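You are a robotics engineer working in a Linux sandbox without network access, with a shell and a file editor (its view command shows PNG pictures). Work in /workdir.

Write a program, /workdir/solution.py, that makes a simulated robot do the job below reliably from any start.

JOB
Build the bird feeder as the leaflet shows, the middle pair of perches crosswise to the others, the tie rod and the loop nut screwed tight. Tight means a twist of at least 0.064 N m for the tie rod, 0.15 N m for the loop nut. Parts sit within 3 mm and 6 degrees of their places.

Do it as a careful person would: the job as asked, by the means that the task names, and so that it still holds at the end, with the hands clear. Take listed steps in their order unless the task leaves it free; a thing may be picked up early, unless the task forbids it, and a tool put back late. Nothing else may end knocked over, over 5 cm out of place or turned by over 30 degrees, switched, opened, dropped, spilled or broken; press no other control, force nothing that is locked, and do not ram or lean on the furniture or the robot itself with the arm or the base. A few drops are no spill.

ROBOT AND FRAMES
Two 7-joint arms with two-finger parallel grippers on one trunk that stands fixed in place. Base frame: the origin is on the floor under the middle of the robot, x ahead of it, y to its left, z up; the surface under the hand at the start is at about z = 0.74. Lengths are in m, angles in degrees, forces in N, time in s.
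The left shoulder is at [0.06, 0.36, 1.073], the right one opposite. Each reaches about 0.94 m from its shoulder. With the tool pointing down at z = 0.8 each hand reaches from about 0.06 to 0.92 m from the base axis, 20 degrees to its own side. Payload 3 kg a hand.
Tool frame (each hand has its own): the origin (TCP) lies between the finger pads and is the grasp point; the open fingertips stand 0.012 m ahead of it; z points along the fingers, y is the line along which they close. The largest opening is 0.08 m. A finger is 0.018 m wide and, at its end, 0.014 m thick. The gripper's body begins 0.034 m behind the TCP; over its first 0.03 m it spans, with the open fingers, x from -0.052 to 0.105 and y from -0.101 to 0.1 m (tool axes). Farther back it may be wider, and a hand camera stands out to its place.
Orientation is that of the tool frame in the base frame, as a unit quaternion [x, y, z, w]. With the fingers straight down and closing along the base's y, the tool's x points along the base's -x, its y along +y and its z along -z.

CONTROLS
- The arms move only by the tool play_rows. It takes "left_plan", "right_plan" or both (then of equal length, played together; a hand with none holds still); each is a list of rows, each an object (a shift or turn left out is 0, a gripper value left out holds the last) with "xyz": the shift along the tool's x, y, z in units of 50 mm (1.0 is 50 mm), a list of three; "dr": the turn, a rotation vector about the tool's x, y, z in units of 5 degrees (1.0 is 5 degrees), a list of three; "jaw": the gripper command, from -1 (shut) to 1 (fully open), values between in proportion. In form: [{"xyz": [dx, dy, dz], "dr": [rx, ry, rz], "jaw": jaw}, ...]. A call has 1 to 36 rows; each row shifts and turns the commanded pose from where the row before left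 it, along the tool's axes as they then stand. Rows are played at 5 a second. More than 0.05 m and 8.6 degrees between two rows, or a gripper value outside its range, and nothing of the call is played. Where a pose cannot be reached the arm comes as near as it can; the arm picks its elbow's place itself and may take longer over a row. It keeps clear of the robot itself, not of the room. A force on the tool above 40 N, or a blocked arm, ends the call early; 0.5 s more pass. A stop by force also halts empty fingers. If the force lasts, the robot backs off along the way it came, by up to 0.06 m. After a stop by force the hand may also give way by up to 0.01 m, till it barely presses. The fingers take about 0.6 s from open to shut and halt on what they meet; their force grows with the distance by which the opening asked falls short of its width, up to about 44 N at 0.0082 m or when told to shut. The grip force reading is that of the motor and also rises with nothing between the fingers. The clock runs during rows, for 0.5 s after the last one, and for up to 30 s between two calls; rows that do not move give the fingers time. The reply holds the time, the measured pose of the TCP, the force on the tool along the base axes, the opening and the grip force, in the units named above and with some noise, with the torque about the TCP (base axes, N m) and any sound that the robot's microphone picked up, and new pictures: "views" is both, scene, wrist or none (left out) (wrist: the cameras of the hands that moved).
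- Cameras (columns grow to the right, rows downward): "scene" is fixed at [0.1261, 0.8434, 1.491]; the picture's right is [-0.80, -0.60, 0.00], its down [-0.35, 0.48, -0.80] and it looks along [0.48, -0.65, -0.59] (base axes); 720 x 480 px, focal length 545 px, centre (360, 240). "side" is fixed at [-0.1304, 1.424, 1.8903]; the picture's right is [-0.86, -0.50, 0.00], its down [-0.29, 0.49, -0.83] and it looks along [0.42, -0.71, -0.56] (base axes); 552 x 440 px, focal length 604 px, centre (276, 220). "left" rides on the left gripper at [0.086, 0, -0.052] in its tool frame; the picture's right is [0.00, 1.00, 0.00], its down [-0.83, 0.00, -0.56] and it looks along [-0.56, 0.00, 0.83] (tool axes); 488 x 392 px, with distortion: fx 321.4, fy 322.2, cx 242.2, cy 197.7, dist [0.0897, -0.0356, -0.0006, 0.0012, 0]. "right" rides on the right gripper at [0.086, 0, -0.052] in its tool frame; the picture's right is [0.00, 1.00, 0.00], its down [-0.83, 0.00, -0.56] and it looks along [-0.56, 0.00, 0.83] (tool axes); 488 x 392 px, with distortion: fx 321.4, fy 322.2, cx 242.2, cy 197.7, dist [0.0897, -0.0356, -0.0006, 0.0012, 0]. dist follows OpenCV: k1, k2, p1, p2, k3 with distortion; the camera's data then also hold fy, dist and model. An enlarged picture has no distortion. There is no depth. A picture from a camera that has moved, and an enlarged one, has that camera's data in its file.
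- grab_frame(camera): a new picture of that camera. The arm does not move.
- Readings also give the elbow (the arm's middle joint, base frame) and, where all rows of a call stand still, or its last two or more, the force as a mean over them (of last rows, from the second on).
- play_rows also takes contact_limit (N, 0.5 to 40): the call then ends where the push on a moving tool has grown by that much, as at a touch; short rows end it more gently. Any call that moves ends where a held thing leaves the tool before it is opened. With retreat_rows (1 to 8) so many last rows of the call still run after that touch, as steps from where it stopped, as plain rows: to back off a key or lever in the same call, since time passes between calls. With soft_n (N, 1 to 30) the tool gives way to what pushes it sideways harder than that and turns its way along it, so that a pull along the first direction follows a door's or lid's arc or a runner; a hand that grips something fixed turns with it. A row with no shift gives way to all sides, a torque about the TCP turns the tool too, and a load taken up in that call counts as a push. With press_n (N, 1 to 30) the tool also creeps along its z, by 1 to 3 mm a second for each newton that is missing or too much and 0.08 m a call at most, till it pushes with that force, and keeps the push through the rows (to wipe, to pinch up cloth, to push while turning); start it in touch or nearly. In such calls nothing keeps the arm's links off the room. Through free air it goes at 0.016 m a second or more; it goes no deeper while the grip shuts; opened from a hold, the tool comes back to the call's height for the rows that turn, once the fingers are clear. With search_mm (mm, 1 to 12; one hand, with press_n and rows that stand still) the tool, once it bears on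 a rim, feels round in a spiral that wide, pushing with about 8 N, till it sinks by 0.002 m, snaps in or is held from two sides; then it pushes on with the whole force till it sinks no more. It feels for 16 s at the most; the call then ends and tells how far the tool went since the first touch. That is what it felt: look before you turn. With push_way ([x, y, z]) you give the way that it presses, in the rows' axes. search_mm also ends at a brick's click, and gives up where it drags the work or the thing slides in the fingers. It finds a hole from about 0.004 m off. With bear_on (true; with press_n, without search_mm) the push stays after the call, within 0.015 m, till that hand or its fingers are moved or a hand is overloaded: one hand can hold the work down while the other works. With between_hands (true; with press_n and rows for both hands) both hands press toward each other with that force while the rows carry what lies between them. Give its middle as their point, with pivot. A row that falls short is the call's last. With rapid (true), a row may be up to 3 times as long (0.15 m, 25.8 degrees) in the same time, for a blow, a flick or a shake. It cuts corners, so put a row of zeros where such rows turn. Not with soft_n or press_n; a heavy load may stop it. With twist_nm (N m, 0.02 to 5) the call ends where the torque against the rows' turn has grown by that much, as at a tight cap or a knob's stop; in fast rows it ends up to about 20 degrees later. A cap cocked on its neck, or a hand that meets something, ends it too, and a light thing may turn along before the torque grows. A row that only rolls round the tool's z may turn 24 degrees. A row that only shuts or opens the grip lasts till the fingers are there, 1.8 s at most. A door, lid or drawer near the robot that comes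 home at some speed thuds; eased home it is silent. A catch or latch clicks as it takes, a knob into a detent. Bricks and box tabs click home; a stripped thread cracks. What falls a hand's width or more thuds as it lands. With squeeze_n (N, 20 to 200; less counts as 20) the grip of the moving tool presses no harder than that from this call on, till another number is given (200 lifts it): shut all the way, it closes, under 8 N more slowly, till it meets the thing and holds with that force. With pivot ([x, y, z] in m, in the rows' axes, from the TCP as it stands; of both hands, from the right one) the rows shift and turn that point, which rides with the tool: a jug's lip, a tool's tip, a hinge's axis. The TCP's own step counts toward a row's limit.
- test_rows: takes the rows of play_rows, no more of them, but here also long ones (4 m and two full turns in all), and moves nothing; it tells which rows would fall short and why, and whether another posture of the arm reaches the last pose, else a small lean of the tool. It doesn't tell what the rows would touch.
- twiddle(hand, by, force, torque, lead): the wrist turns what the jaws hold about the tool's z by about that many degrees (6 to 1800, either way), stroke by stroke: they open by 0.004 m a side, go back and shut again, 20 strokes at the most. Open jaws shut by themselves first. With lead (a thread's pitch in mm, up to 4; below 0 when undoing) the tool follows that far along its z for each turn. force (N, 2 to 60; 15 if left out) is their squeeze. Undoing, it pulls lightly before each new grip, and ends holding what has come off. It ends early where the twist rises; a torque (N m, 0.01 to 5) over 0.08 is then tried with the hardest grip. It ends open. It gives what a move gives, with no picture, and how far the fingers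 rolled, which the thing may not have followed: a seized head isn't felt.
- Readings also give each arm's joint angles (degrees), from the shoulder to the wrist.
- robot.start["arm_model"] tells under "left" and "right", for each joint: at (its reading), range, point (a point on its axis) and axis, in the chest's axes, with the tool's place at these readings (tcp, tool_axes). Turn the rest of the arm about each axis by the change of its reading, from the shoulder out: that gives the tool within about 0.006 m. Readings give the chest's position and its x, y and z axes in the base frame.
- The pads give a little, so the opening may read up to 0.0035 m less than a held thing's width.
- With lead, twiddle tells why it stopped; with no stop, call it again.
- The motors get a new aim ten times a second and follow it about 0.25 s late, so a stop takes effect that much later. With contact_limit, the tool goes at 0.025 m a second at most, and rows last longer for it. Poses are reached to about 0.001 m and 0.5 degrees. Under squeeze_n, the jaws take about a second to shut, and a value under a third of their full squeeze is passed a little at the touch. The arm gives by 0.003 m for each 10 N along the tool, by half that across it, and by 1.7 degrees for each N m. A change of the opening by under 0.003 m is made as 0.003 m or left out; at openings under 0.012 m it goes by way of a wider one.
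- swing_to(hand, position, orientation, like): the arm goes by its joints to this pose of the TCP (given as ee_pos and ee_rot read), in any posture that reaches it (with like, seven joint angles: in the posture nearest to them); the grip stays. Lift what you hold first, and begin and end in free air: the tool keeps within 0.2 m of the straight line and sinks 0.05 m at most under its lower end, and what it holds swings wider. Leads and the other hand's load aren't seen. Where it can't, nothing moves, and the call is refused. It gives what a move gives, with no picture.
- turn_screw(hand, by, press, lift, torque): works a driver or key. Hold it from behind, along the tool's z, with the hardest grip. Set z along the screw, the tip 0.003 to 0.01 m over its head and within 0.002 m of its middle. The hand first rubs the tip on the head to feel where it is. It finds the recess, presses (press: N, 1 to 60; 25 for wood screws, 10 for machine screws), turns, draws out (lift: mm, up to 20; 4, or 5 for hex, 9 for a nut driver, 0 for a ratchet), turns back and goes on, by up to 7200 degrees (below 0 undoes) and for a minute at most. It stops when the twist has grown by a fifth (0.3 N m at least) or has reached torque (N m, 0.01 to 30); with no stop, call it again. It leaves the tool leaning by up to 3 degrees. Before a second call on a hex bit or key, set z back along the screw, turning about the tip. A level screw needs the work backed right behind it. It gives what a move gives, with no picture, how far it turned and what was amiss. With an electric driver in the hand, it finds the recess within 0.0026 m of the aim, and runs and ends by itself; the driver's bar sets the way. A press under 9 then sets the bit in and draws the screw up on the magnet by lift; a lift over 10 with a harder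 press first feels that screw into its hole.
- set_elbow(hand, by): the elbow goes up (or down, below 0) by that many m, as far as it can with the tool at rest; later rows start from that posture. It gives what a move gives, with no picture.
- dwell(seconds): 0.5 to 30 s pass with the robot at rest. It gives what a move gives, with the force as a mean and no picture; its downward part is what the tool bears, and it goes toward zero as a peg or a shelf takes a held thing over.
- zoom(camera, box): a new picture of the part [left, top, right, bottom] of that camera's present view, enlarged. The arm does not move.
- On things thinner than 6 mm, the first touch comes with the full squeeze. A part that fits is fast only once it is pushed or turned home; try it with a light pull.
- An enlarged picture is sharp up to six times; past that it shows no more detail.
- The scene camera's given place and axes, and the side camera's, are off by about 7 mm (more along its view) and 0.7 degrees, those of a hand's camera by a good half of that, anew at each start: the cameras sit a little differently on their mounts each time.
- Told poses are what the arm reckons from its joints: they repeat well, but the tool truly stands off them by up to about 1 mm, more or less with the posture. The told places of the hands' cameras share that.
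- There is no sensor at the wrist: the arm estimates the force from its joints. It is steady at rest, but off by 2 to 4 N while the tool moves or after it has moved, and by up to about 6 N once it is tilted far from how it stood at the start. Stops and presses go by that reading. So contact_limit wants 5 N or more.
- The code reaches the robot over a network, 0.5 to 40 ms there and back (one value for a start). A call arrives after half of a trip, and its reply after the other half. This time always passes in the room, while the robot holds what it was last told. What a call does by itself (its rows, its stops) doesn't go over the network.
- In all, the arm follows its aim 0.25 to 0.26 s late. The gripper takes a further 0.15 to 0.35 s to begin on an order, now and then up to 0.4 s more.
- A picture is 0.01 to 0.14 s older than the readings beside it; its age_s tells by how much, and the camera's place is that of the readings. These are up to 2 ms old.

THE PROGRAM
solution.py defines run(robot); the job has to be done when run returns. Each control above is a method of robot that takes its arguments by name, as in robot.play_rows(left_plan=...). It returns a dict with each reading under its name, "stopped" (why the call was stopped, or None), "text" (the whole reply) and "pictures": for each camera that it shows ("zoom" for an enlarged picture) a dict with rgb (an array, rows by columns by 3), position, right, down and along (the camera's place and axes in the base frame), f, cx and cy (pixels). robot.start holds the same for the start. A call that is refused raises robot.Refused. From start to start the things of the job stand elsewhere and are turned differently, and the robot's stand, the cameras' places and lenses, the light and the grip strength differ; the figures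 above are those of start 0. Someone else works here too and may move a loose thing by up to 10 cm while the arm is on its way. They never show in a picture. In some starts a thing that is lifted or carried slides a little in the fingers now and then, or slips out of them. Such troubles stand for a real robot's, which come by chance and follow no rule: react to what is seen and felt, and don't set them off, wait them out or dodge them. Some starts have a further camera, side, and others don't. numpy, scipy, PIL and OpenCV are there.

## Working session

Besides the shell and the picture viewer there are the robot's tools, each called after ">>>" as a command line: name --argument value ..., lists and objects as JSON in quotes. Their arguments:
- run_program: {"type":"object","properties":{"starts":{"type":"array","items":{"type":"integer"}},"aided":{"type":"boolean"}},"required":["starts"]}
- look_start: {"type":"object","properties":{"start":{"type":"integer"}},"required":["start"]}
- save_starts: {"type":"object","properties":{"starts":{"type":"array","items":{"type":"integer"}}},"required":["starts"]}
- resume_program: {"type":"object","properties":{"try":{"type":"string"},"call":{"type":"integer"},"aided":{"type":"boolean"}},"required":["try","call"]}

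Start 0 reads:
time_s: 0.0
left_ee_pos: [0.5396, 0.1944, 1.1323]
left_ee_rot: [0.0, 1.0, 0.001, -0.001]
left_ft_force: [0.0, 0.0, 0.0]
left_wrist_torque: [0.0, 0.0, 0.0]
left_finger_gap: 0.08
left_grasp_force: 0.0
left_joint angles: [11.8, -9.2, 6.8, 119.8, 1.1, 69.4, 18.1]
left_elbow: [0.0882, 0.3442, 1.3982]
right_ee_pos: [0.5995, -0.2013, 1.1501]
right_ee_rot: [0.0, 1.0, 0.0, 0.0]
right_ft_force: [0.0, 0.0, 0.0]
right_wrist_torque: [0.0, 0.0, 0.0]
right_finger_gap: 0.08
right_grasp_force: 0.1
right_joint angles: [11.6, 0.1, 4.8, 106.7, 0.0, 73.2, 16.5]
right_elbow: [0.1391, -0.3371, 1.3891]
chest position: [-0.0001, -0.0001, 1.073]
chest axes: [[1.0, -0.0004, 0.0], [0.0004, 1.0, 0.0], [0.0, 0.0, 1.0]]
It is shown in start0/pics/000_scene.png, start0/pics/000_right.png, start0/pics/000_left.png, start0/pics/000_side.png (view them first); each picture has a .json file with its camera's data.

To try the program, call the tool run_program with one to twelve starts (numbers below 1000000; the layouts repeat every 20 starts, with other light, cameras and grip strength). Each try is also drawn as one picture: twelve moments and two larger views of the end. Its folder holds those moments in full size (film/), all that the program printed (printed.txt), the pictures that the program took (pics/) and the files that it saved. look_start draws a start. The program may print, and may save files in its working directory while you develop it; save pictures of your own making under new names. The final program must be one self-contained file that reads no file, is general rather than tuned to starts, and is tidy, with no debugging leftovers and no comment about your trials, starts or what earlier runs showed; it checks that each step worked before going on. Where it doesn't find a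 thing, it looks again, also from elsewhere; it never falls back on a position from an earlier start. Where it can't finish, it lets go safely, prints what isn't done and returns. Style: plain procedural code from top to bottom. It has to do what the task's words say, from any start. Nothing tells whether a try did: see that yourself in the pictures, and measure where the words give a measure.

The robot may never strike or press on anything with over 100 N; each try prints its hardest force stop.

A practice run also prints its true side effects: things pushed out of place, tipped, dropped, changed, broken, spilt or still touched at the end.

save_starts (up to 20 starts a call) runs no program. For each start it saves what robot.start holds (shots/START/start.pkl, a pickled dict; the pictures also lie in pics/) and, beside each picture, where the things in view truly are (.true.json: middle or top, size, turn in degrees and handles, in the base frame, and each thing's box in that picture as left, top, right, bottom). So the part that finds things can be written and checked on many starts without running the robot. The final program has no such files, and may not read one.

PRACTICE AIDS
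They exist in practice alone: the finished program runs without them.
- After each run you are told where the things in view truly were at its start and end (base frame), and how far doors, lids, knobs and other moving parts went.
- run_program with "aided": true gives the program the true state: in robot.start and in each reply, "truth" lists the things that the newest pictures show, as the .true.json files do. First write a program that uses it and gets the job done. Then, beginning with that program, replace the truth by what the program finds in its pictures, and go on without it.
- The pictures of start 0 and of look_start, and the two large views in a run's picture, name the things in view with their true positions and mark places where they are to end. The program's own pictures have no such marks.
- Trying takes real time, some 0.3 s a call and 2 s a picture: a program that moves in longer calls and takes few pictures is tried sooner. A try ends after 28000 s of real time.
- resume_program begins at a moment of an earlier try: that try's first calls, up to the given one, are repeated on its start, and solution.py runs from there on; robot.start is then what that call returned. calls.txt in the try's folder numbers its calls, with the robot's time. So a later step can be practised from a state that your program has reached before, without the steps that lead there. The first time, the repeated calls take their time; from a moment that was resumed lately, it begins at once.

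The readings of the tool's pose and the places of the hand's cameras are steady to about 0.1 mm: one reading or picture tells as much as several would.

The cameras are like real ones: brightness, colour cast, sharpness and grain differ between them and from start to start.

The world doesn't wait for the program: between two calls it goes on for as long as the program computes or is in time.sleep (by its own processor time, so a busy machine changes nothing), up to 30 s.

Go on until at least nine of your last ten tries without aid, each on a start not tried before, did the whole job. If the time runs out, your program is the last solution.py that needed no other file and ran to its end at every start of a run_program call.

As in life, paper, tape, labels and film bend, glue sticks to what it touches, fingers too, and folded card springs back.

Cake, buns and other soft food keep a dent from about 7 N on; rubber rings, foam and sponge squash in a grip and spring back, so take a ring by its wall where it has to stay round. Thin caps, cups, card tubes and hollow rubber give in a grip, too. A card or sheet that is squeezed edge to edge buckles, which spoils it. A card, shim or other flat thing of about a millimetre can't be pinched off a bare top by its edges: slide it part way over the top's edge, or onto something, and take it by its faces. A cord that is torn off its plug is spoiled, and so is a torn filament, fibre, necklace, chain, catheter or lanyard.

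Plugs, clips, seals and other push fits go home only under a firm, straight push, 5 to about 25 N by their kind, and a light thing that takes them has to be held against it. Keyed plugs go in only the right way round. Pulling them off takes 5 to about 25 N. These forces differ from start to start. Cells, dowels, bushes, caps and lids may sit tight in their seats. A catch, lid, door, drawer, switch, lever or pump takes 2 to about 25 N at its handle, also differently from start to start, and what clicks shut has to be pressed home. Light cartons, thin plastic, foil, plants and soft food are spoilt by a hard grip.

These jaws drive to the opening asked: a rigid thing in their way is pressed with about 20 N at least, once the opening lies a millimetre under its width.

```bash
cd /workdir; ls -laR . | head -60; cat start0/pics/*.json; nproc; free -g
```

```text
.:
total 16
drwxr-xr-x  4 agent agent 4096 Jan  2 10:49 .
drwxr-xr-x 22 root  root  4096 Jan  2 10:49 ..
drwxr-xr-x  2 agent agent 4096 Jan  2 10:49 pics
drwxr-xr-x  3 agent agent 4096 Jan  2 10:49 start0

./pics:
total 8
drwxr-xr-x 2 agent agent 4096 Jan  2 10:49 .
drwxr-xr-x 4 agent agent 4096 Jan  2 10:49 ..

./start0:
total 12
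drwxr-xr-x 3 agent agent 4096 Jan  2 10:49 .
drwxr-xr-x 4 agent agent 4096 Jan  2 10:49 ..
drwxr-xr-x 2 agent agent 4096 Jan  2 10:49 pics

./start0/pics:
total 1592
drwxr-xr-x 2 agent agent   4096 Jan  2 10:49 .
drwxr-xr-x 3 agent agent   4096 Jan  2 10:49 ..
-rw-r--r-- 1 agent agent    274 Jan  1  1970 000_left.json
-rw-r--r-- 1 agent agent 286966 Jan  1  1970 000_left.png
-rw-r--r-- 1 agent agent    272 Jan  1  1970 000_right.json
-rw-r--r-- 1 agent agent 229082 Jan  1  1970 000_right.png
-rw-r--r-- 1 agent agent    198 Jan  1  1970 000_scene.json
-rw-r--r-- 1 agent agent 633105 Jan  1  1970 000_scene.png
-rw-r--r-- 1 agent agent    199 Jan  1  1970 000_side.json
-rw-r--r-- 1 agent agent 448605 Jan  1  1970 000_side.png
{"position": [0.4538, 0.1946, 1.1845], "right": [0.0006, 1.0, 0.0017], "down": [0.8287, -0.0014, 0.5597], "along": [0.5597, 0.0011, -0.8287], "f": 321.4, "cx": 242.2, "cy": 197.7, "fy": 322.2, "dist": [0.0897, -0.0356, -0.0006, 0.0012, 0], "model": "radial", "age_s": 0.085}{"position": [0.5126, -0.2007, 1.2007], "right": [0.0005, 1.0, -0.0], "down": [0.8278, -0.0004, 0.5611], "along": [0.5611, -0.0003, -0.8278], "f": 321.4, "cx": 242.2, "cy": 197.7, "fy": 322.2, "dist": [0.0897, -0.0356, -0.0006, 0.0012, 0], "model": "radial", "age_s": 0.1}{"position": [0.1261, 0.8434, 1.491], "right": [-0.8033, -0.5955, 0.0], "down": [-0.3534, 0.4767, -0.8049], "along": [0.4794, -0.6466, -0.5934], "f": 544.7, "cx": 360.0, "cy": 240.0, "age_s": 0.115}{"position": [-0.1304, 1.424, 1.8903], "right": [-0.8632, -0.5048, 0.0], "down": [-0.2852, 0.4877, -0.8251], "along": [0.4165, -0.7123, -0.5649], "f": 604.4, "cx": 276.0, "cy": 220.0, "age_s": 0.095}2
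               total        used        free      shared  buff/cache   available
Mem:               3           0           3           0           0           3
Swap:              0           0           0
```

View /workdir/start0/pics/000_scene.png

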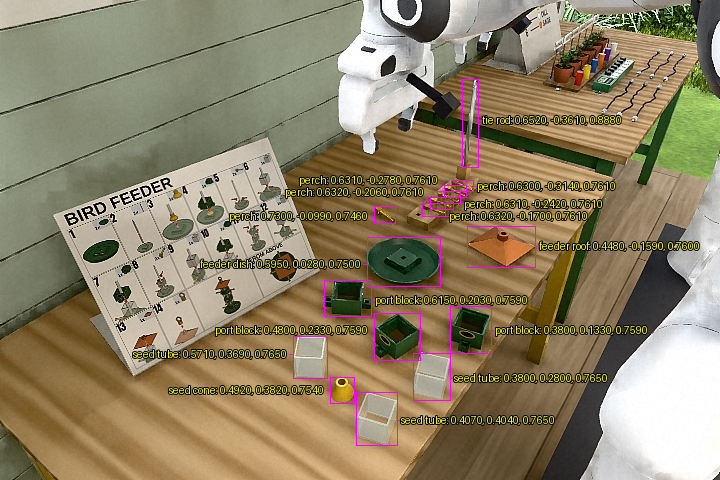

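View /workdir/start0/pics/000_right.png

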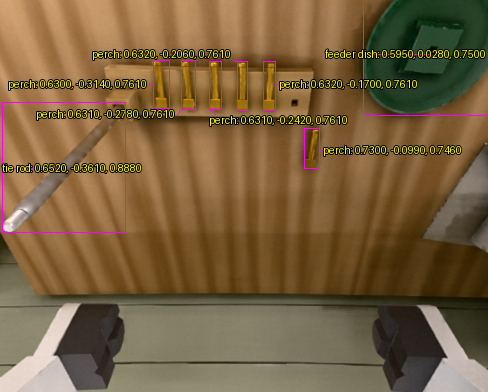

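View /workdir/start0/pics/000_left.png

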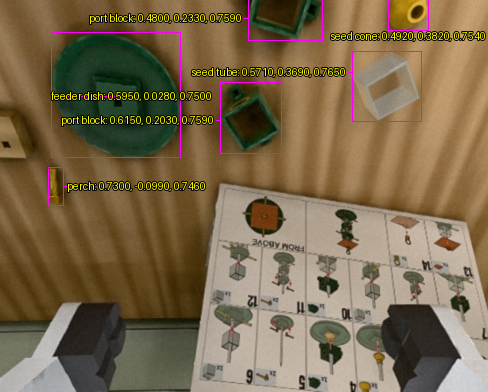

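View /workdir/start0/pics/000_side.png

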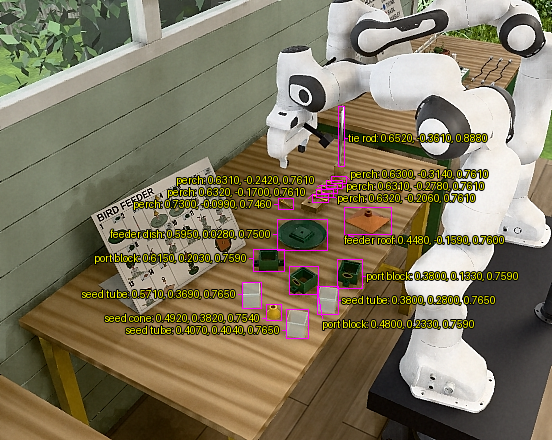

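>>> save_starts --starts '[0,1,2,3,4,5,6,7,8,9,10,11,12,13,14,15,16,17,18,19]'

```text
shots/0: start.pkl, pics/000_scene.true.json, pics/000_right.true.json, pics/000_left.true.json, pics/000_side.true.json
shots/1: start.pkl, pics/000_scene.true.json, pics/000_right.true.json, pics/000_left.true.json, pics/000_side.true.json
shots/2: start.pkl, pics/000_scene.true.json, pics/000_right.true.json, pics/000_left.true.json, pics/000_side.true.json
shots/3: start.pkl, pics/000_scene.true.json, pics/000_right.true.json, pics/000_left.true.json, pics/000_side.true.json
shots/4: start.pkl, pics/000_scene.true.json, pics/000_right.true.json, pics/000_left.true.json, pics/000_side.true.json
shots/5: start.pkl, pics/000_scene.true.json, pics/000_right.true.json, pics/000_left.true.json, pics/000_side.true.json
shots/6: start.pkl, pics/000_scene.true.json, pics/000_right.true.json, pics/000_left.true.json, pics/000_side.true.json
shots/7: start.pkl, pics/000_scene.true.json, pics/000_right.true.json, pics/000_left.true.json, pics/000_side.true.json
shots/8: start.pkl, pics/000_scene.true.json, pics/000_right.true.json, pics/000_left.true.json, pics/000_side.true.json
shots/9: start.pkl, pics/000_scene.true.json, pics/000_right.true.json, pics/000_left.true.json, pics/000_side.true.json
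shots/10: start.pkl, pics/000_scene.true.json, pics/000_right.true.json, pics/000_left.true.json, pics/000_side.true.json
shots/11: start.pkl, pics/000_scene.true.json, pics/000_right.true.json, pics/000_left.true.json, pics/000_side.true.json
shots/12: start.pkl, pics/000_scene.true.json, pics/000_right.true.json, pics/000_left.true.json, pics/000_side.true.json
shots/13: start.pkl, pics/000_scene.true.json, pics/000_right.true.json, pics/000_left.true.json, pics/000_side.true.json
shots/14: start.pkl, pics/000_scene.true.json, pics/000_right.true.json, pics/000_left.true.json, pics/000_side.true.json
shots/15: start.pkl, pics/000_scene.true.json, pics/000_right.true.json, pics/000_left.true.json, pics/000_side.true.json
shots/16: start.pkl, pics/000_scene.true.json, pics/000_right.true.json, pics/000_left.true.json, pics/000_side.true.json
shots/17: start.pkl, pics/000_scene.true.json, pics/000_right.true.json, pics/000_left.true.json, pics/000_side.true.json
shots/18: start.pkl, pics/000_scene.true.json, pics/000_right.true.json, pics/000_left.true.json, pics/000_side.true.json
shots/19: start.pkl, pics/000_scene.true.json, pics/000_right.true.json, pics/000_left.true.json, pics/000_side.true.json
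```

```bash
cd /workdir; ls -R shots | head -40; python3 -c "import sys, numpy, scipy, cv2, PIL; print(sys.version, numpy.__version__, scipy.__version__, cv2.__version__, PIL.__version__)"; pip list 2>/dev/null
```

```text
shots:
0
1
10
11
12
13
14
15
16
17
18
19
2
3
4
5
6
7
8
9

shots/0:
pics
start.pkl

shots/0/pics:
000_left.json
000_left.png
000_left.true.json
000_right.json
000_right.png
000_right.true.json
000_scene.json
000_scene.png
000_scene.true.json
000_side.json
000_side.png
000_side.true.json

3.13.15 (main, Aug  5 2026, 12:25:43) [GCC 15.3.0] 2.3.5 1.16.1 4.12.0 12.3.0
```

```bash
cd /workdir; cat shots/0/pics/000_scene.true.json; echo; cat shots/0/pics/000_right.true.json; echo; python3 -c "
import pickle
d=pickle.load(open('shots/0/start.pkl','rb'))
for k,v in d.items():
    if k=='pictures':
        for c,p in v.items(): print(c,{a:(b.shape if a=='rgb' else b) for a,b in p.items()})
    else: print(k,repr(v))
"
```

```text
{"time_s": 0.0, "things": [{"name": "feeder dish", "centre": [0.595, 0.028, 0.75], "size": [0.158, 0.154, 0.02], "yaw": 173.0, "tilt": 0, "foot_top_z": [0.74, 0.76], "box": [367, 237, 440, 286]}, {"name": "seed cone", "centre": [0.492, 0.382, 0.754], "size": [0.04, 0.038, 0.028], "yaw": 149.0, "tilt": 0, "foot_top_z": [0.74, 0.768], "box": [330, 377, 354, 403]}, {"name": "port block", "centre": [0.38, 0.133, 0.759], "size": [0.094, 0.058, 0.038], "yaw": -79.0, "tilt": 0, "foot_top_z": [0.74, 0.778], "box": [450, 306, 491, 353]}, {"name": "perch", "centre": [0.73, -0.099, 0.746], "size": [0.059, 0.014, 0.021], "yaw": 173.0, "tilt": 13, "foot_top_z": [0.729, 0.763], "box": [374, 206, 395, 223]}, {"name": "perch", "centre": [0.632, -0.17, 0.761], "size": [0.059, 0.014, 0.021], "yaw": 179.0, "tilt": 2, "foot_top_z": [0.75, 0.772], "box":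 [422, 203, 445, 216]}, {"name": "seed tube", "centre": [0.38, 0.28, 0.765], "size": [0.05, 0.05, 0.05], "yaw": 109.0, "tilt": 0, "foot_top_z": [0.74, 0.79], "box": [413, 353, 450, 400]}, {"name": "port block", "centre": [0.48, 0.233, 0.759], "size": [0.094, 0.058, 0.038], "yaw": -104.0, "tilt": 0, "foot_top_z": [0.74, 0.778], "box": [374, 313, 420, 360]}, {"name": "perch", "centre": [0.632, -0.206, 0.761], "size": [0.059, 0.014, 0.021], "yaw": 179.0, "tilt": 2, "foot_top_z": [0.75, 0.772], "box": [430, 197, 453, 209]}, {"name": "perch", "centre": [0.631, -0.242, 0.761], "size": [0.059, 0.014, 0.021], "yaw": 179.0, "tilt": 2, "foot_top_z": [0.75, 0.772], "box": [437, 191, 460, 203]}, {"name": "seed tube", "centre": [0.407, 0.404, 0.765], "size": [0.05, 0.05, 0.05], "yaw": 107.0, "tilt": 0, "foot_top_z": [0.74, 0.79], "box": [356, 392, 397, 445]}, {"name": "port block", "centre": [0.615, 0.203, 0.759], "size": [0.094, 0.058, 0.038], "yaw": -148.0, "tilt": 0, "foot_top_z": [0.74, 0.778], "box": [324, 280, 371, 316]}, {"name": "perch", "centre": [0.631, -0.278, 0.761], "size": [0.059, 0.014, 0.021], "yaw": 179.0, "tilt": 2, "foot_top_z": [0.75, 0.772], "box": [444, 185, 466, 197]}, {"name": "perch", "centre": [0.63, -0.314, 0.761], "size": [0.059, 0.014, 0.021], "yaw": 179.0, "tilt": 2, "foot_top_z": [0.75, 0.772], "box": [451, 180, 473, 191]}, {"name": "seed tube", "centre": [0.571, 0.369, 0.765], "size": [0.05, 0.05, 0.05], "yaw": -57.0, "tilt": 0, "foot_top_z": [0.74, 0.79], "box": [293, 336, 327, 378]}, {"name": "feeder roof", "centre": [0.448, -0.159, 0.76], "size": [0.11, 0.11, 0.04], "yaw": -12.0, "tilt": 0, "foot_top_z": [0.74, 0.78], "box": [467, 226, 535, 267]}, {"name": "tie rod", "centre": [0.652, -0.361, 0.888], "size": [0.012, 0.012, 0.288], "yaw": -91.0, "tilt":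 0, "foot_top_z": [0.744, 1.032], "box": [462, 79, 478, 167]}]}
{"time_s": 0.0, "things": [{"name": "feeder dish", "centre": [0.595, 0.028, 0.75], "size": [0.158, 0.154, 0.02], "yaw": 173.0, "tilt": 0, "foot_top_z": [0.74, 0.76], "box": [363, -6, 495, 115]}, {"name": "seed cone", "centre": [0.492, 0.382, 0.754], "size": [0.04, 0.038, 0.028], "yaw": 149.0, "tilt": 0, "foot_top_z": [0.74, 0.768]}, {"name": "port block", "centre": [0.38, 0.133, 0.759], "size": [0.094, 0.058, 0.038], "yaw": -79.0, "tilt": 0, "foot_top_z": [0.74, 0.778]}, {"name": "perch", "centre": [0.73, -0.099, 0.746], "size": [0.059, 0.014, 0.021], "yaw": 173.0, "tilt": 13, "foot_top_z": [0.729, 0.763], "box": [304, 128, 319, 168]}, {"name": "perch", "centre": [0.632, -0.17, 0.761], "size": [0.059, 0.014, 0.021], "yaw": 179.0, "tilt": 2, "foot_top_z": [0.75, 0.772], "box": [263, 61, 275, 110]}, {"name": "seed tube", "centre": [0.38, 0.28, 0.765], "size": [0.05, 0.05, 0.05], "yaw": 109.0, "tilt": 0, "foot_top_z": [0.74, 0.79]}, {"name": "port block", "centre": [0.48, 0.233, 0.759], "size": [0.094, 0.058, 0.038], "yaw": -104.0, "tilt": 0, "foot_top_z": [0.74, 0.778]}, {"name": "perch", "centre": [0.632, -0.206, 0.761], "size": [0.059, 0.014, 0.021], "yaw": 179.0, "tilt": 2, "foot_top_z": [0.75, 0.772], "box": [237, 61, 247, 110]}, {"name": "perch", "centre": [0.631, -0.242, 0.761], "size": [0.059, 0.014, 0.021], "yaw": 179.0, "tilt": 2, "foot_top_z": [0.75, 0.772], "box": [209, 61, 221, 109]}, {"name": "seed tube", "centre": [0.407, 0.404, 0.765], "size": [0.05, 0.05, 0.05], "yaw": 107.0, "tilt": 0, "foot_top_z": [0.74, 0.79]}, {"name": "port block", "centre": [0.615, 0.203, 0.759], "size": [0.094, 0.058, 0.038], "yaw": -148.0, "tilt": 0, "foot_top_z": [0.74, 0.778]}, {"name": "perch", "centre": [0.631, -0.278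, 0.761], "size": [0.059, 0.014, 0.021], "yaw": 179.0, "tilt": 2, "foot_top_z": [0.75, 0.772], "box": [181, 60, 195, 109]}, {"name": "perch", "centre": [0.63, -0.314, 0.761], "size": [0.059, 0.014, 0.021], "yaw": 179.0, "tilt": 2, "foot_top_z": [0.75, 0.772], "box": [153, 60, 169, 108]}, {"name": "seed tube", "centre": [0.571, 0.369, 0.765], "size": [0.05, 0.05, 0.05], "yaw": -57.0, "tilt": 0, "foot_top_z": [0.74, 0.79]}, {"name": "feeder roof", "centre": [0.448, -0.159, 0.76], "size": [0.11, 0.11, 0.04], "yaw": -12.0, "tilt": 0, "foot_top_z": [0.74, 0.78]}, {"name": "tie rod", "centre": [0.652, -0.361, 0.888], "size": [0.012, 0.012, 0.288], "yaw": -91.0, "tilt": 0, "foot_top_z": [0.744, 1.032], "box": [2, 102, 125, 232]}]}
stopped None
text 'time_s: 0.0\nleft_ee_pos: [0.5396, 0.1944, 1.1323]\nleft_ee_rot: [0.0, 1.0, 0.001, -0.001]\nleft_ft_force: [0.0, 0.0, 0.0]\nleft_wrist_torque: [0.0, 0.0, 0.0]\nleft_finger_gap: 0.08\nleft_grasp_force: 0.0\nleft_joint angles: [11.8, -9.2, 6.8, 119.8, 1.1, 69.4, 18.1]\nleft_elbow: [0.0882, 0.3442, 1.3982]\nright_ee_pos: [0.5995, -0.2013, 1.1501]\nright_ee_rot: [0.0, 1.0, 0.0, 0.0]\nright_ft_force: [0.0, 0.0, 0.0]\nright_wrist_torque: [0.0, 0.0, 0.0]\nright_finger_gap: 0.08\nright_grasp_force: 0.1\nright_joint angles: [11.6, 0.1, 4.8, 106.7, 0.0, 73.2, 16.5]\nright_elbow: [0.1391, -0.3371, 1.3891]\nchest position: [-0.0001, -0.0001, 1.073]\nchest axes: [[1.0, -0.0004, 0.0], [0.0004, 1.0, 0.0], [0.0, 0.0, 1.0]]'
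time_s 0.0
left_ee_pos [0.5396, 0.1944, 1.1323]
left_ee_rot [0.0, 1.0, 0.001, -0.001]
left_ft_force [0.0, 0.0, 0.0]
left_wrist_torque [0.0, 0.0, 0.0]
left_finger_gap 0.08
left_grasp_force 0.0
left_joint angles [11.8, -9.2, 6.8, 119.8, 1.1, 69.4, 18.1]
left_elbow [0.0882, 0.3442, 1.3982]
right_ee_pos [0.5995, -0.2013, 1.1501]
right_ee_rot [0.0, 1.0, 0.0, 0.0]
right_ft_force [0.0, 0.0, 0.0]
right_wrist_torque [0.0, 0.0, 0.0]
right_finger_gap 0.08
right_grasp_force 0.1
right_joint angles [11.6, 0.1, 4.8, 106.7, 0.0, 73.2, 16.5]
right_elbow [0.1391, -0.3371, 1.3891]
chest position [-0.0001, -0.0001, 1.073]
chest axes [[1.0, -0.0004, 0.0], [0.0004, 1.0, 0.0], [0.0, 0.0, 1.0]]
scene {'position': array([0.1261, 0.8434, 1.491 ]), 'right': array([-0.8033, -0.5955,  0.    ]), 'down': array([-0.3534,  0.4767, -0.8049]), 'along': array([ 0.4794, -0.6466, -0.5934]), 'f': 544.7, 'cx': 360.0, 'cy': 240.0, 'age_s': 0.115, 'rgb': (480, 720, 3)}
right {'position': array([ 0.5126, -0.2007,  1.2007]), 'right': array([ 5.e-04,  1.e+00, -0.e+00]), 'down': array([ 8.278e-01, -4.000e-04,  5.611e-01]), 'along': array([ 5.611e-01, -3.000e-04, -8.278e-01]), 'f': 321.4, 'cx': 242.2, 'cy': 197.7, 'fy': 322.2, 'dist': array([ 0.0897, -0.0356, -0.0006,  0.0012,  0.    ]), 'model': 'radial', 'age_s': 0.1, 'rgb': (392, 488, 3)}
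left {'position': array([0.4538, 0.1946, 1.1845]), 'right': array([6.0e-04, 1.0e+00, 1.7e-03]), 'down': array([ 0.8287, -0.0014,  0.5597]), 'along': array([ 0.5597,  0.0011, -0.8287]), 'f': 321.4, 'cx': 242.2, 'cy': 197.7, 'fy': 322.2, 'dist': array([ 0.0897, -0.0356, -0.0006,  0.0012,  0.    ]), 'model': 'radial', 'age_s': 0.085, 'rgb': (392, 488, 3)}
side {'position': array([-0.1304,  1.424 ,  1.8903]), 'right': array([-0.8632, -0.5048,  0.    ]), 'down': array([-0.2852,  0.4877, -0.8251]), 'along': array([ 0.4165, -0.7123, -0.5649]), 'f': 604.4, 'cx': 276.0, 'cy': 220.0, 'age_s': 0.095, 'rgb': (440, 552, 3)}
arm_model {'left': {'at': [11.79, -9.19, 6.83, 119.82, 1.11, 69.4, 18.12], 'range': [[-164.0, 164.0], [-99.0, 99.0], [-164.0, 164.0], [6.0, 174.0], [-164.0, 164.0], [-33.0, 179.0], [-209.0, 119.0]], 'point': [[0.06, 0.36, 0.0], [0.06, 0.36, 0.0], [0.0106, 0.3703, 0.3119], [0.0878, 0.3442, 0.325], [0.4563, 0.2218, 0.2665], [0.4563, 0.2218, 0.2665], [0.5398, 0.1945, 0.1594]], 'axis': [[0.0, 0.0, -1.0], [0.2044, 0.9789, 0.0], [0.1563, -0.0326, -0.9872], [0.3179, 0.9479, 0.019], [-0.8891, 0.291, 0.3534], [0.3114, 0.9503, 0.0009], [0.0012, -0.0013, 1.0]], 'slides': [False, False, False, False, False, False, False], 'tcp': [0.5397, 0.1946, 0.0594], 'tool_axes': [[-1.0, 0.0005, 0.0012], [0.0005, 1.0, 0.0013], [-0.0012, 0.0013, -1.0]]}, 'right': {'at': [11.62, 0.09, 4.81, 106.68, -0.02, 73.22, 16.45], 'range': [[-164.0, 164.0], [-99.0, 99.0], [-164.0, 164.0], [6.0, 174.0], [-164.0, 164.0], [-33.0, 179.0], [-209.0, 119.0]], 'point': [[0.06, -0.36, 0.0], [0.06, -0.36, 0.0], [0.0605, -0.3599, 0.316], [0.1396, -0.3366, 0.3159], [0.5151, -0.2258, 0.2841], [0.5151, -0.2258, 0.2841], [0.5995, -0.2009, 0.1771]], 'axis': [[0.0, 0.0, 1.0], [-0.2014, 0.9795, 0.0], [0.0015, 0.0003, 1.0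], [-0.2829, 0.9592, 0.0001], [0.9184, 0.2709, -0.2884], [-0.283, 0.9591, -0.0003], [0.0004, -0.0002, -1.0]], 'slides': [False, False, False, False, False, False, False], 'tcp': [0.5996, -0.201, 0.0771], 'tool_axes': [[-1.0, 0.0002, -0.0004], [0.0002, 1.0, -0.0002], [0.0004, -0.0002, -1.0]]}}
```

```bash
cd /workdir; mkdir -p v; python3 -c "
import cv2, numpy as np
ims=[cv2.imread(f'shots/{i}/pics/000_scene.png') for i in range(20)]
print([i.shape for i in ims])
for k in range(0,20,4):
    t=[cv2.resize(x,(720,480)) for x in ims[k:k+4]]
    cv2.imwrite(f'v/sc{k}.png',np.vstack([np.hstack(t[:2]),np.hstack(t[2:])]))
"
```

```text
[(480, 720, 3), (480, 720, 3), (480, 720, 3), (480, 720, 3), (480, 720, 3), (480, 720, 3), (480, 720, 3), (480, 720, 3), (480, 720, 3), (480, 720, 3), (480, 720, 3), (480, 720, 3), (480, 720, 3), (480, 720, 3), (480, 720, 3), (480, 720, 3), (480, 720, 3), (480, 720, 3), (480, 720, 3), (480, 720, 3)]
```

View /workdir/v/sc0.png

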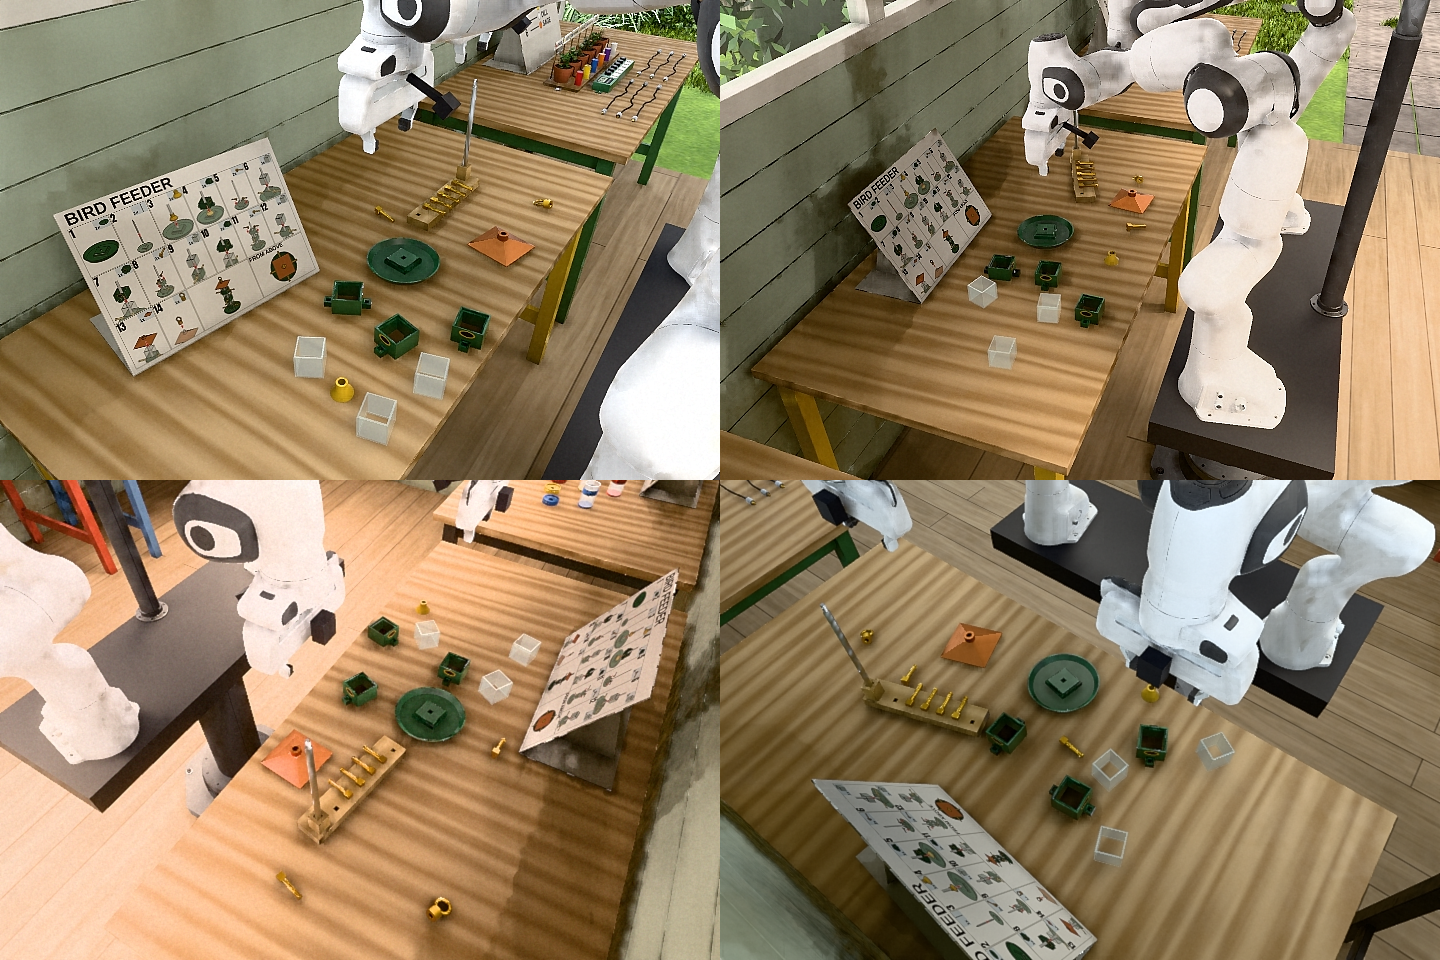

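View /workdir/v/sc4.png

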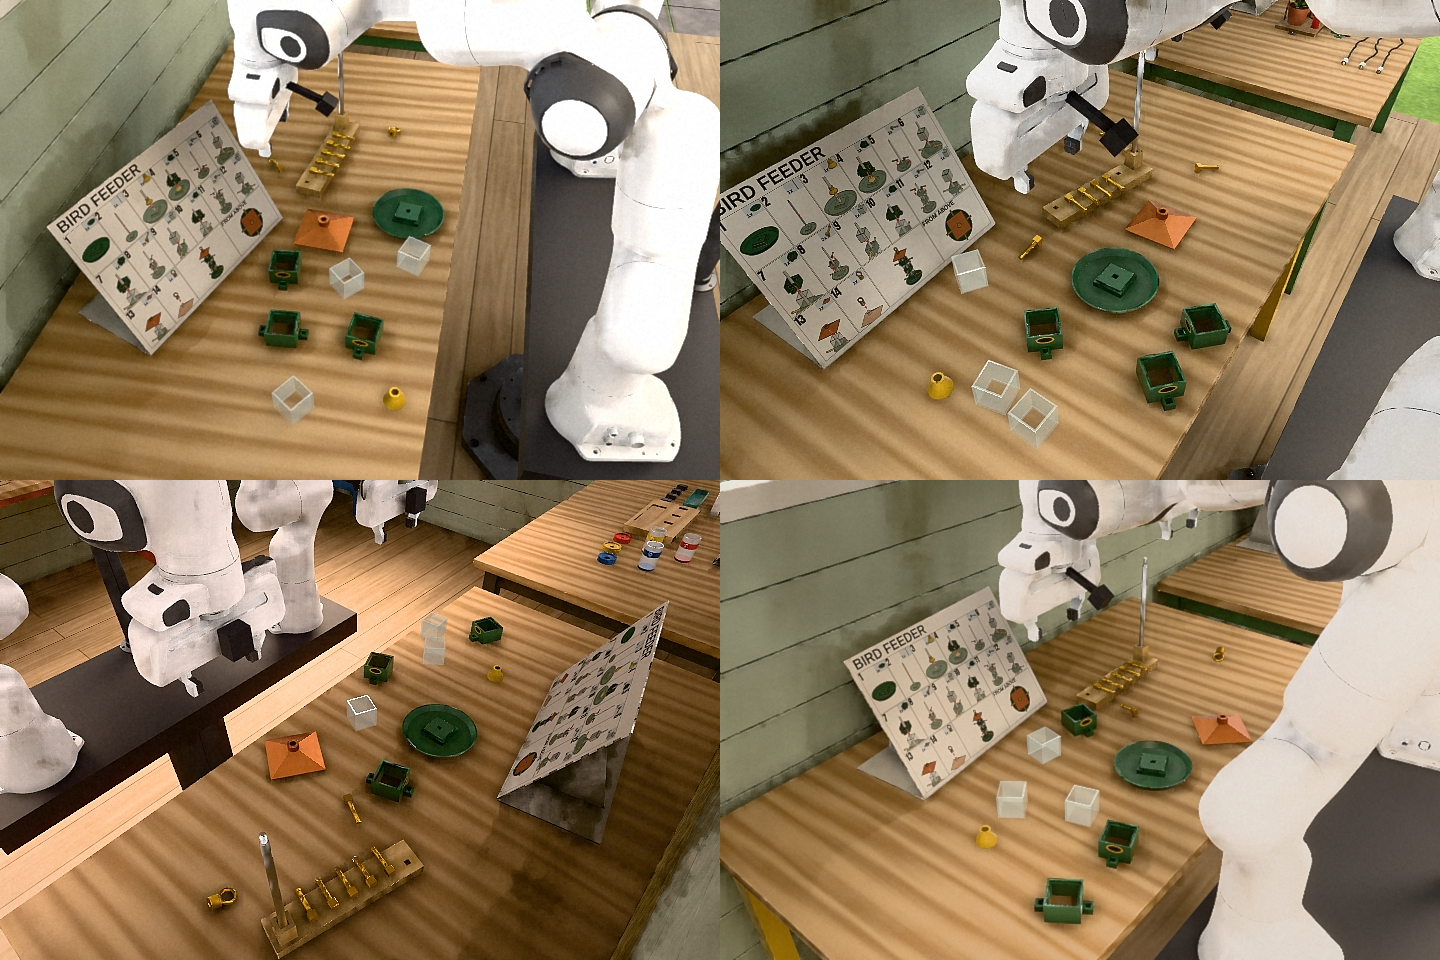

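```bash
cd /workdir; python3 -c "
import json,pickle,glob
for i in range(20):
    d=pickle.load(open(f'shots/{i}/start.pkl','rb'))
    th={}
    for f in glob.glob(f'shots/{i}/pics/*.true.json'):
        for t in json.load(open(f))['things']: th[(t['name'],tuple(t['centre']))]=t
    print('==',i,list(d['pictures']),d['pictures']['scene']['position'],d['left_ee_pos'],d['right_ee_pos'],d['chest position'])
    s=''
    for k in sorted(th):
        t=th[k]; s+='%s(%d,%d,%d|%d,%d) '%(t['name'].split()[-1],*[round(1000*x) for x in t['centre']],t['yaw'],t['tilt'])
    print(s)
"
```

```text
== 0 ['scene', 'right', 'left', 'side'] [0.1261 0.8434 1.491 ] [0.5396, 0.1944, 1.1323] [0.5995, -0.2013, 1.1501] [-0.0001, -0.0001, 1.073]
dish(595,28,750|173,0) roof(448,-159,760|-12,0) perch(630,-314,761|179,2) perch(631,-278,761|179,2) perch(631,-242,761|179,2) perch(632,-206,761|179,2) perch(632,-170,761|179,2) perch(730,-99,746|173,13) block(380,133,759|-79,0) block(480,233,759|-104,0) block(615,203,759|-148,0) cone(492,382,754|149,0) tube(380,280,765|109,0) tube(407,404,765|107,0) tube(571,369,765|-57,0) rod(652,-361,888|-91,0) 
== 1 ['scene', 'right', 'left', 'side'] [-0.0033  1.3697  1.8306] [0.5069, 0.1342, 1.095] [0.4811, -0.3296, 1.1094] [-0.0, 0.0, 1.0731]
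dish(610,-51,750|107,0) roof(428,-299,760|85,0) perch(376,-163,746|-142,13) perch(571,-306,761|-156,2) perch(586,-339,761|-156,2) perch(601,-372,761|-156,2) perch(615,-405,761|-156,2) perch(630,-438,761|-156,2) block(381,228,759|92,0) block(526,134,759|-81,0) block(651,151,759|10,0) cone(396,4,754|-119,0) tube(472,264,765|103,0) tube(514,436,765|-81,0) tube(650,263,765|163,0) rod(670,-471,888|-66,0) 
== 2 ['scene', 'right', 'left', 'side'] [ 0.8715 -0.6402  1.6035] [0.6153, 0.3051, 1.0698] [0.5237, -0.2022, 1.079] [0.0, 0.0001, 1.0731]
dish(664,45,750|-10,0) roof(469,-203,760|85,0) perch(595,-231,761|170,2) perch(601,-195,761|170,2) perch(608,-160,761|170,2) perch(614,-124,761|170,2) perch(616,-436,746|-13,13) perch(832,37,746|86,13) block(441,234,759|166,0) block(491,26,759|66,0) block(655,201,759|-90,0) cone(483,389,754|-168,0) tube(547,273,765|133,0) tube(765,187,765|149,0) tube(785,345,765|77,0) rod(603,-316,888|-100,0) 
== 3 ['scene', 'right', 'left', 'side'] [0.9805 0.4293 1.6715] [0.5958, 0.2777, 1.1325] [0.6368, -0.2383, 1.1504] [-0.0, 0.0001, 1.073]
dish(466,-1,750|169,0) roof(503,-244,760|-160,0) perch(586,110,746|87,13) perch(652,-294,746|-156,13) perch(656,-130,761|-162,2) perch(667,-164,761|-162,2) perch(678,-198,761|-162,2) perch(690,-232,761|-162,2) block(484,239,759|27,0) block(642,-14,759|-178,0) block(677,180,759|-84,0) cone(374,168,754|-45,0) tube(431,353,765|59,0) tube(589,207,765|-101,0) tube(713,295,765|-68,0) rod(737,-304,888|-72,0) 
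== 4 ['scene', 'right', 'left', 'side'] [0.3385 0.997  1.7762] [0.6507, 0.1701, 1.112] [0.5847, -0.3717, 1.1166] [-0.0001, 0.0001, 1.0729]
dish(440,-48,750|-6,0) roof(613,35,760|-1,0) perch(637,-268,761|172,2) perch(642,-232,761|172,2) perch(647,-197,761|172,2) perch(652,-161,761|172,2) perch(657,-126,761|172,2) perch(779,-152,746|-45,13) block(470,294,759|85,0) block(622,315,759|-174,0) block(662,166,759|-82,0) cone(392,410,754|57,0) tube(408,87,765|161,0) tube(530,175,765|-42,0) tube(561,460,765|57,0) rod(653,-318,888|-98,0) 
== 5 ['scene', 'right', 'left', 'side'] [0.1763 0.6812 1.4951] [0.5153, 0.2576, 1.1166] [0.6023, -0.1918, 1.078] [0.0, 0.0, 1.073]
dish(519,77,750|-178,0) roof(529,-112,760|3,0) perch(536,-340,746|-128,13) perch(668,-150,761|167,2) perch(676,-115,761|167,2) perch(685,-80,761|167,2) perch(693,-45,761|167,2) perch(699,100,746|84,13) block(338,87,759|-133,0) block(350,215,759|-41,0) block(553,247,759|-47,0) cone(623,417,754|133,0) tube(463,384,765|-1,0) tube(540,377,765|13,0) tube(740,223,765|-32,0) rod(671,-236,888|-103,0) 
== 6 ['scene', 'right', 'left', 'side'] [ 0.9805 -0.4222  1.5199] [0.4073, 0.3345, 1.1082] [0.5126, -0.1589, 1.1127] [-0.0, 0.0, 1.073]
dish(614,254,750|1,0) roof(428,2,760|56,0) perch(611,-21,746|-24,13) perch(686,-213,761|164,2) perch(697,-178,761|164,2) perch(707,-144,761|164,2) perch(717,-109,761|164,2) perch(727,-75,761|164,2) block(382,329,759|-67,0) block(496,639,759|-115,0) block(626,72,759|18,0) cone(605,507,754|-43,0) tube(386,551,765|-175,0) tube(449,465,765|126,0) tube(463,173,765|154,0) rod(695,-264,888|-106,0) 
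== 7 ['scene', 'right', 'left', 'side'] [-0.1525  1.0002  1.5819] [0.4991, 0.2688, 1.1219] [0.561, -0.209, 1.1472] [-0.0001, 0.0, 1.073]
dish(420,68,750|-65,0) roof(377,-141,760|-136,0) perch(584,-78,746|-20,13) perch(666,-92,761|-179,2) perch(667,-164,761|-179,2) perch(667,-128,761|-179,2) perch(668,-236,761|-179,2) perch(668,-200,761|-179,2) block(329,460,759|34,0) block(339,299,759|110,0) block(639,39,759|161,0) cone(539,428,754|-138,0) tube(444,270,765|-161,0) tube(559,337,765|126,0) tube(629,168,765|-10,0) rod(692,-283,888|-89,0) 
== 8 ['scene', 'right', 'left', 'side'] [0.2517 0.769  1.5426] [0.608, 0.2011, 1.145] [0.509, -0.2627, 1.148] [-0.0001, 0.0001, 1.0731]
dish(536,6,750|-94,0) roof(498,-177,760|84,0) perch(373,-103,746|63,13) perch(521,-448,746|5,13) perch(592,-227,750|-177,180) perch(663,-184,761|-180,2) perch(663,-148,761|-180,2) perch(663,-112,761|-180,2) block(328,157,759|-11,0) block(355,32,759|100,0) block(638,233,759|-68,0) cone(392,416,754|-45,0) tube(445,250,765|-152,0) tube(478,409,765|-172,0) tube(587,336,765|-14,0) rod(685,-303,888|-90,0) 
== 9 ['scene', 'right', 'left', 'side'] [0.8503 0.491  1.6745] [0.4931, 0.18, 1.0726] [0.5954, -0.3095, 1.1318] [0.0, 0.0, 1.0729]
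dish(435,2,750|95,0) roof(370,-191,760|106,0) perch(537,-305,761|180,2) perch(537,-269,761|180,2) perch(537,-233,761|180,2) perch(537,-197,761|180,2) perch(609,52,746|76,13) perch(638,-120,746|-83,13) block(281,80,759|4,0) block(335,229,759|-26,0) block(598,141,759|-72,0) cone(327,399,754|38,0) tube(445,345,765|-12,0) tube(512,262,765|-15,0) tube(594,314,765|-145,0) rod(560,-352,888|-90,0) 
== 10 ['scene', 'right', 'left', 'side'] [0.6856 0.6159 1.6925] [0.4897, 0.2275, 1.0634] [0.5231, -0.2416, 1.1267] [0.0001, 0.0002, 1.073]
dish(490,61,750|-2,0) roof(542,-209,760|-165,0) perch(624,-5,746|156,13) perch(703,-218,761|-164,2) perch(707,-125,761|-177,2) perch(713,-252,761|-164,2) perch(723,-287,761|-164,2) perch(745,-164,757|-141,15) block(499,431,759|91,0) block(630,315,759|71,0) block(720,150,759|-175,0) cone(495,337,754|-92,0) tube(482,250,765|156,0) tube(618,492,765|63,0) tube(743,352,765|-158,0) rod(758,-325,888|-74,0) 
== 11 ['scene', 'right', 'left', 'side'] [-0.0108  0.8013  1.4901] [0.5852, 0.31, 1.1398] [0.5623, -0.0965, 1.1489] [-0.0001, 0.0001, 1.0731]
dish(392,119,750|83,0) roof(317,-96,760|-119,0) perch(488,-205,761|-180,2) perch(488,-169,761|-180,2) perch(488,-133,761|-180,2) perch(488,-97,761|-180,2) perch(514,213,746|148,13) perch(607,30,746|-26,13) block(225,253,759|-103,0) block(397,285,759|-5,0) block(511,462,759|114,0) cone(288,567,754|-43,0) tube(242,397,765|44,0) tube(387,420,765|129,0) tube(517,299,765|171,0) rod(510,-252,888|-90,0) 
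== 12 ['scene', 'right', 'left', 'side'] [ 0.32   -0.6957  1.4878] [0.521, 0.3385, 1.1079] [0.65, -0.1942, 1.1297] [0.0001, -0.0, 1.073]
dish(413,14,750|-87,0) roof(407,-209,760|5,0) perch(580,-165,761|157,2) perch(595,-132,761|157,2) perch(603,194,746|3,13) perch(609,-99,761|157,2) perch(623,-66,761|157,2) perch(637,-33,761|157,2) block(368,275,759|81,0) block(498,192,759|89,0) block(680,101,759|-98,0) cone(407,486,754|72,0) tube(345,397,765|-140,0) tube(579,393,765|23,0) tube(609,284,765|-8,0) rod(582,-217,888|-113,0) 
== 13 ['scene', 'right', 'left', 'side'] [0.27   1.175  1.6017] [0.6804, 0.1359, 1.1266] [0.5124, -0.2722, 1.0914] [-0.0001, 0.0, 1.0731]
dish(508,-50,750|-100,0) roof(442,-267,760|142,0) perch(579,-402,761|175,2) perch(582,-366,761|175,2) perch(585,-330,761|175,2) perch(588,-294,761|175,2) perch(646,-68,746|-64,13) perch(743,-273,746|-70,13) block(341,34,759|-84,0) block(476,184,759|-77,0) block(518,305,759|-166,0) cone(572,119,754|-52,0) tube(344,408,765|-94,0) tube(374,151,765|-113,0) tube(646,132,765|-165,0) rod(598,-450,888|-95,0) 
== 14 ['scene', 'right', 'left', 'side'] [0.0418 0.8136 1.5282] [0.4963, 0.2551, 1.0723] [0.5741, -0.2604, 1.117] [0.0, 0.0, 1.0731]
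dish(411,108,750|-90,0) roof(315,-104,760|30,0) perch(448,-18,746|-158,13) perch(484,-134,761|-172,2) perch(489,-170,761|-172,2) perch(494,-206,761|-172,2) perch(499,-241,761|-172,2) perch(504,-277,761|-172,2) block(228,89,759|-67,0) block(368,572,759|119,0) block(399,267,759|-115,0) cone(459,414,754|23,0) tube(299,276,765|-51,0) tube(340,417,765|127,0) tube(617,424,765|-155,0) rod(533,-320,888|-82,0) 
== 15 ['scene', 'right', 'left', 'side'] [0.1091 0.7653 1.5155] [0.5701, 0.1871, 1.0677] [0.515, -0.2737, 1.0914] [0.0, -0.0001, 1.073]
dish(609,19,750|86,0) roof(426,-292,760|60,0) perch(392,42,746|60,13) perch(538,-215,746|123,13) perch(625,-264,761|174,2) perch(629,-228,761|174,2) perch(723,-392,746|113,13) perch(793,-85,746|-88,13) block(395,295,759|111,0) block(430,-129,759|-47,0) block(632,476,759|16,0) cone(698,275,754|-3,0) tube(409,556,765|115,0) tube(541,156,765|43,0) tube(659,146,765|-94,0) rod(638,-349,888|-96,0) 
== 16 ['scene', 'right', 'left', 'side'] [0.2073 0.7887 1.4633] [0.5826, 0.3054, 1.0978] [0.5364, -0.2033, 1.1164] [0.0, 0.0, 1.0728]
dish(618,103,750|-92,0) roof(475,-105,760|114,0) perch(606,-252,761|170,2) perch(612,-216,761|170,2) perch(618,-181,761|170,2) perch(624,-146,761|170,2) perch(630,-110,761|170,2) perch(809,6,746|36,13) block(461,82,759|144,0) block(463,378,759|-12,0) block(527,246,759|19,0) cone(493,460,754|15,0) tube(533,567,765|-25,0) tube(613,360,765|-1,0) tube(641,514,765|110,0) rod(620,-302,888|-100,0) 
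== 17 ['scene', 'right', 'left', 'side'] [ 0.8411 -0.5057  1.7006] [0.5856, 0.1795, 1.0579] [0.5657, -0.2526, 1.0528] [0.0001, 0.0001, 1.073]
dish(421,-109,750|-177,0) roof(402,-307,760|-178,0) perch(564,-6,746|-17,13) perch(669,-73,761|-155,2) perch(684,-105,761|-155,2) perch(700,-138,761|-155,2) perch(715,-170,761|-155,2) perch(731,-203,761|-155,2) block(343,273,759|71,0) block(400,81,759|-177,0) block(623,145,759|-111,0) cone(397,386,754|115,0) tube(439,177,765|-101,0) tube(653,269,765|2,0) tube(659,429,765|110,0) rod(771,-235,888|-65,0) 
== 18 ['scene', 'right', 'left', 'side'] [0.833  0.7185 1.5264] [0.4874, 0.2475, 1.0491] [0.513, -0.1663, 1.1212] [0.0, 0.0, 1.0732]
dish(511,68,750|-87,0) roof(364,-144,760|178,0) perch(469,-241,746|-175,13) perch(550,-129,750|-174,180) perch(554,-297,746|107,13) perch(622,-242,761|-179,2) perch(622,-206,761|-179,2) perch(672,-53,746|19,13) block(367,188,759|113,0) block(368,3,759|-97,0) block(489,240,759|168,0) cone(630,460,754|48,0) tube(401,493,765|-127,0) tube(468,350,765|-140,0) tube(537,450,765|-6,0) rod(647,-361,888|-89,0) 
== 19 ['scene', 'right', 'left', 'side'] [-0.0028 -0.9476  1.6481] [0.4453, 0.3862, 1.082] [0.4839, -0.0315, 1.1516] [0.0, 0.0001, 1.0731]
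dish(401,180,750|-85,0) roof(409,-340,760|-9,0) perch(334,59,746|87,13) perch(449,-4,746|86,13) perch(653,-144,761|-180,2) perch(653,-108,761|-180,2) perch(653,-72,761|-180,2) perch(653,-36,761|-180,2) block(476,498,759|-131,0) block(507,348,759|-26,0) block(625,146,759|-46,0) cone(593,454,754|-11,0) tube(389,615,765|-151,0) tube(581,553,765|-137,0) tube(674,422,765|90,0) rod(676,-191,888|-90,0) 
```

```bash
cd /workdir; cat > solution.py <<'EOF'
import numpy as np, cv2
def run(robot):
    def z(cam, box, name):
        r = robot.zoom(camera=cam, box=box)
        p = r['pictures']['zoom']
        print(name, p['rgb'].shape, {k:v for k,v in p.items() if k!='rgb'}, r['time_s'])
        cv2.imwrite(name+'.png', p['rgb'][:,:,::-1])
    z('scene',[45,130,325,380],'leaf_all')
    z('scene',[55,190,185,290],'leaf_a')
    z('scene',[155,150,295,260],'leaf_b')
    z('scene',[80,260,220,375],'leaf_c')
    z('scene',[190,200,325,330],'leaf_d')
    z('scene',[310,230,500,370],'parts_a')
    z('scene',[400,150,560,260],'parts_b')
    z('left',[200,180,470,392],'leaf_left')
    print(dir(robot))
EOF
```

```text
(no output)
```

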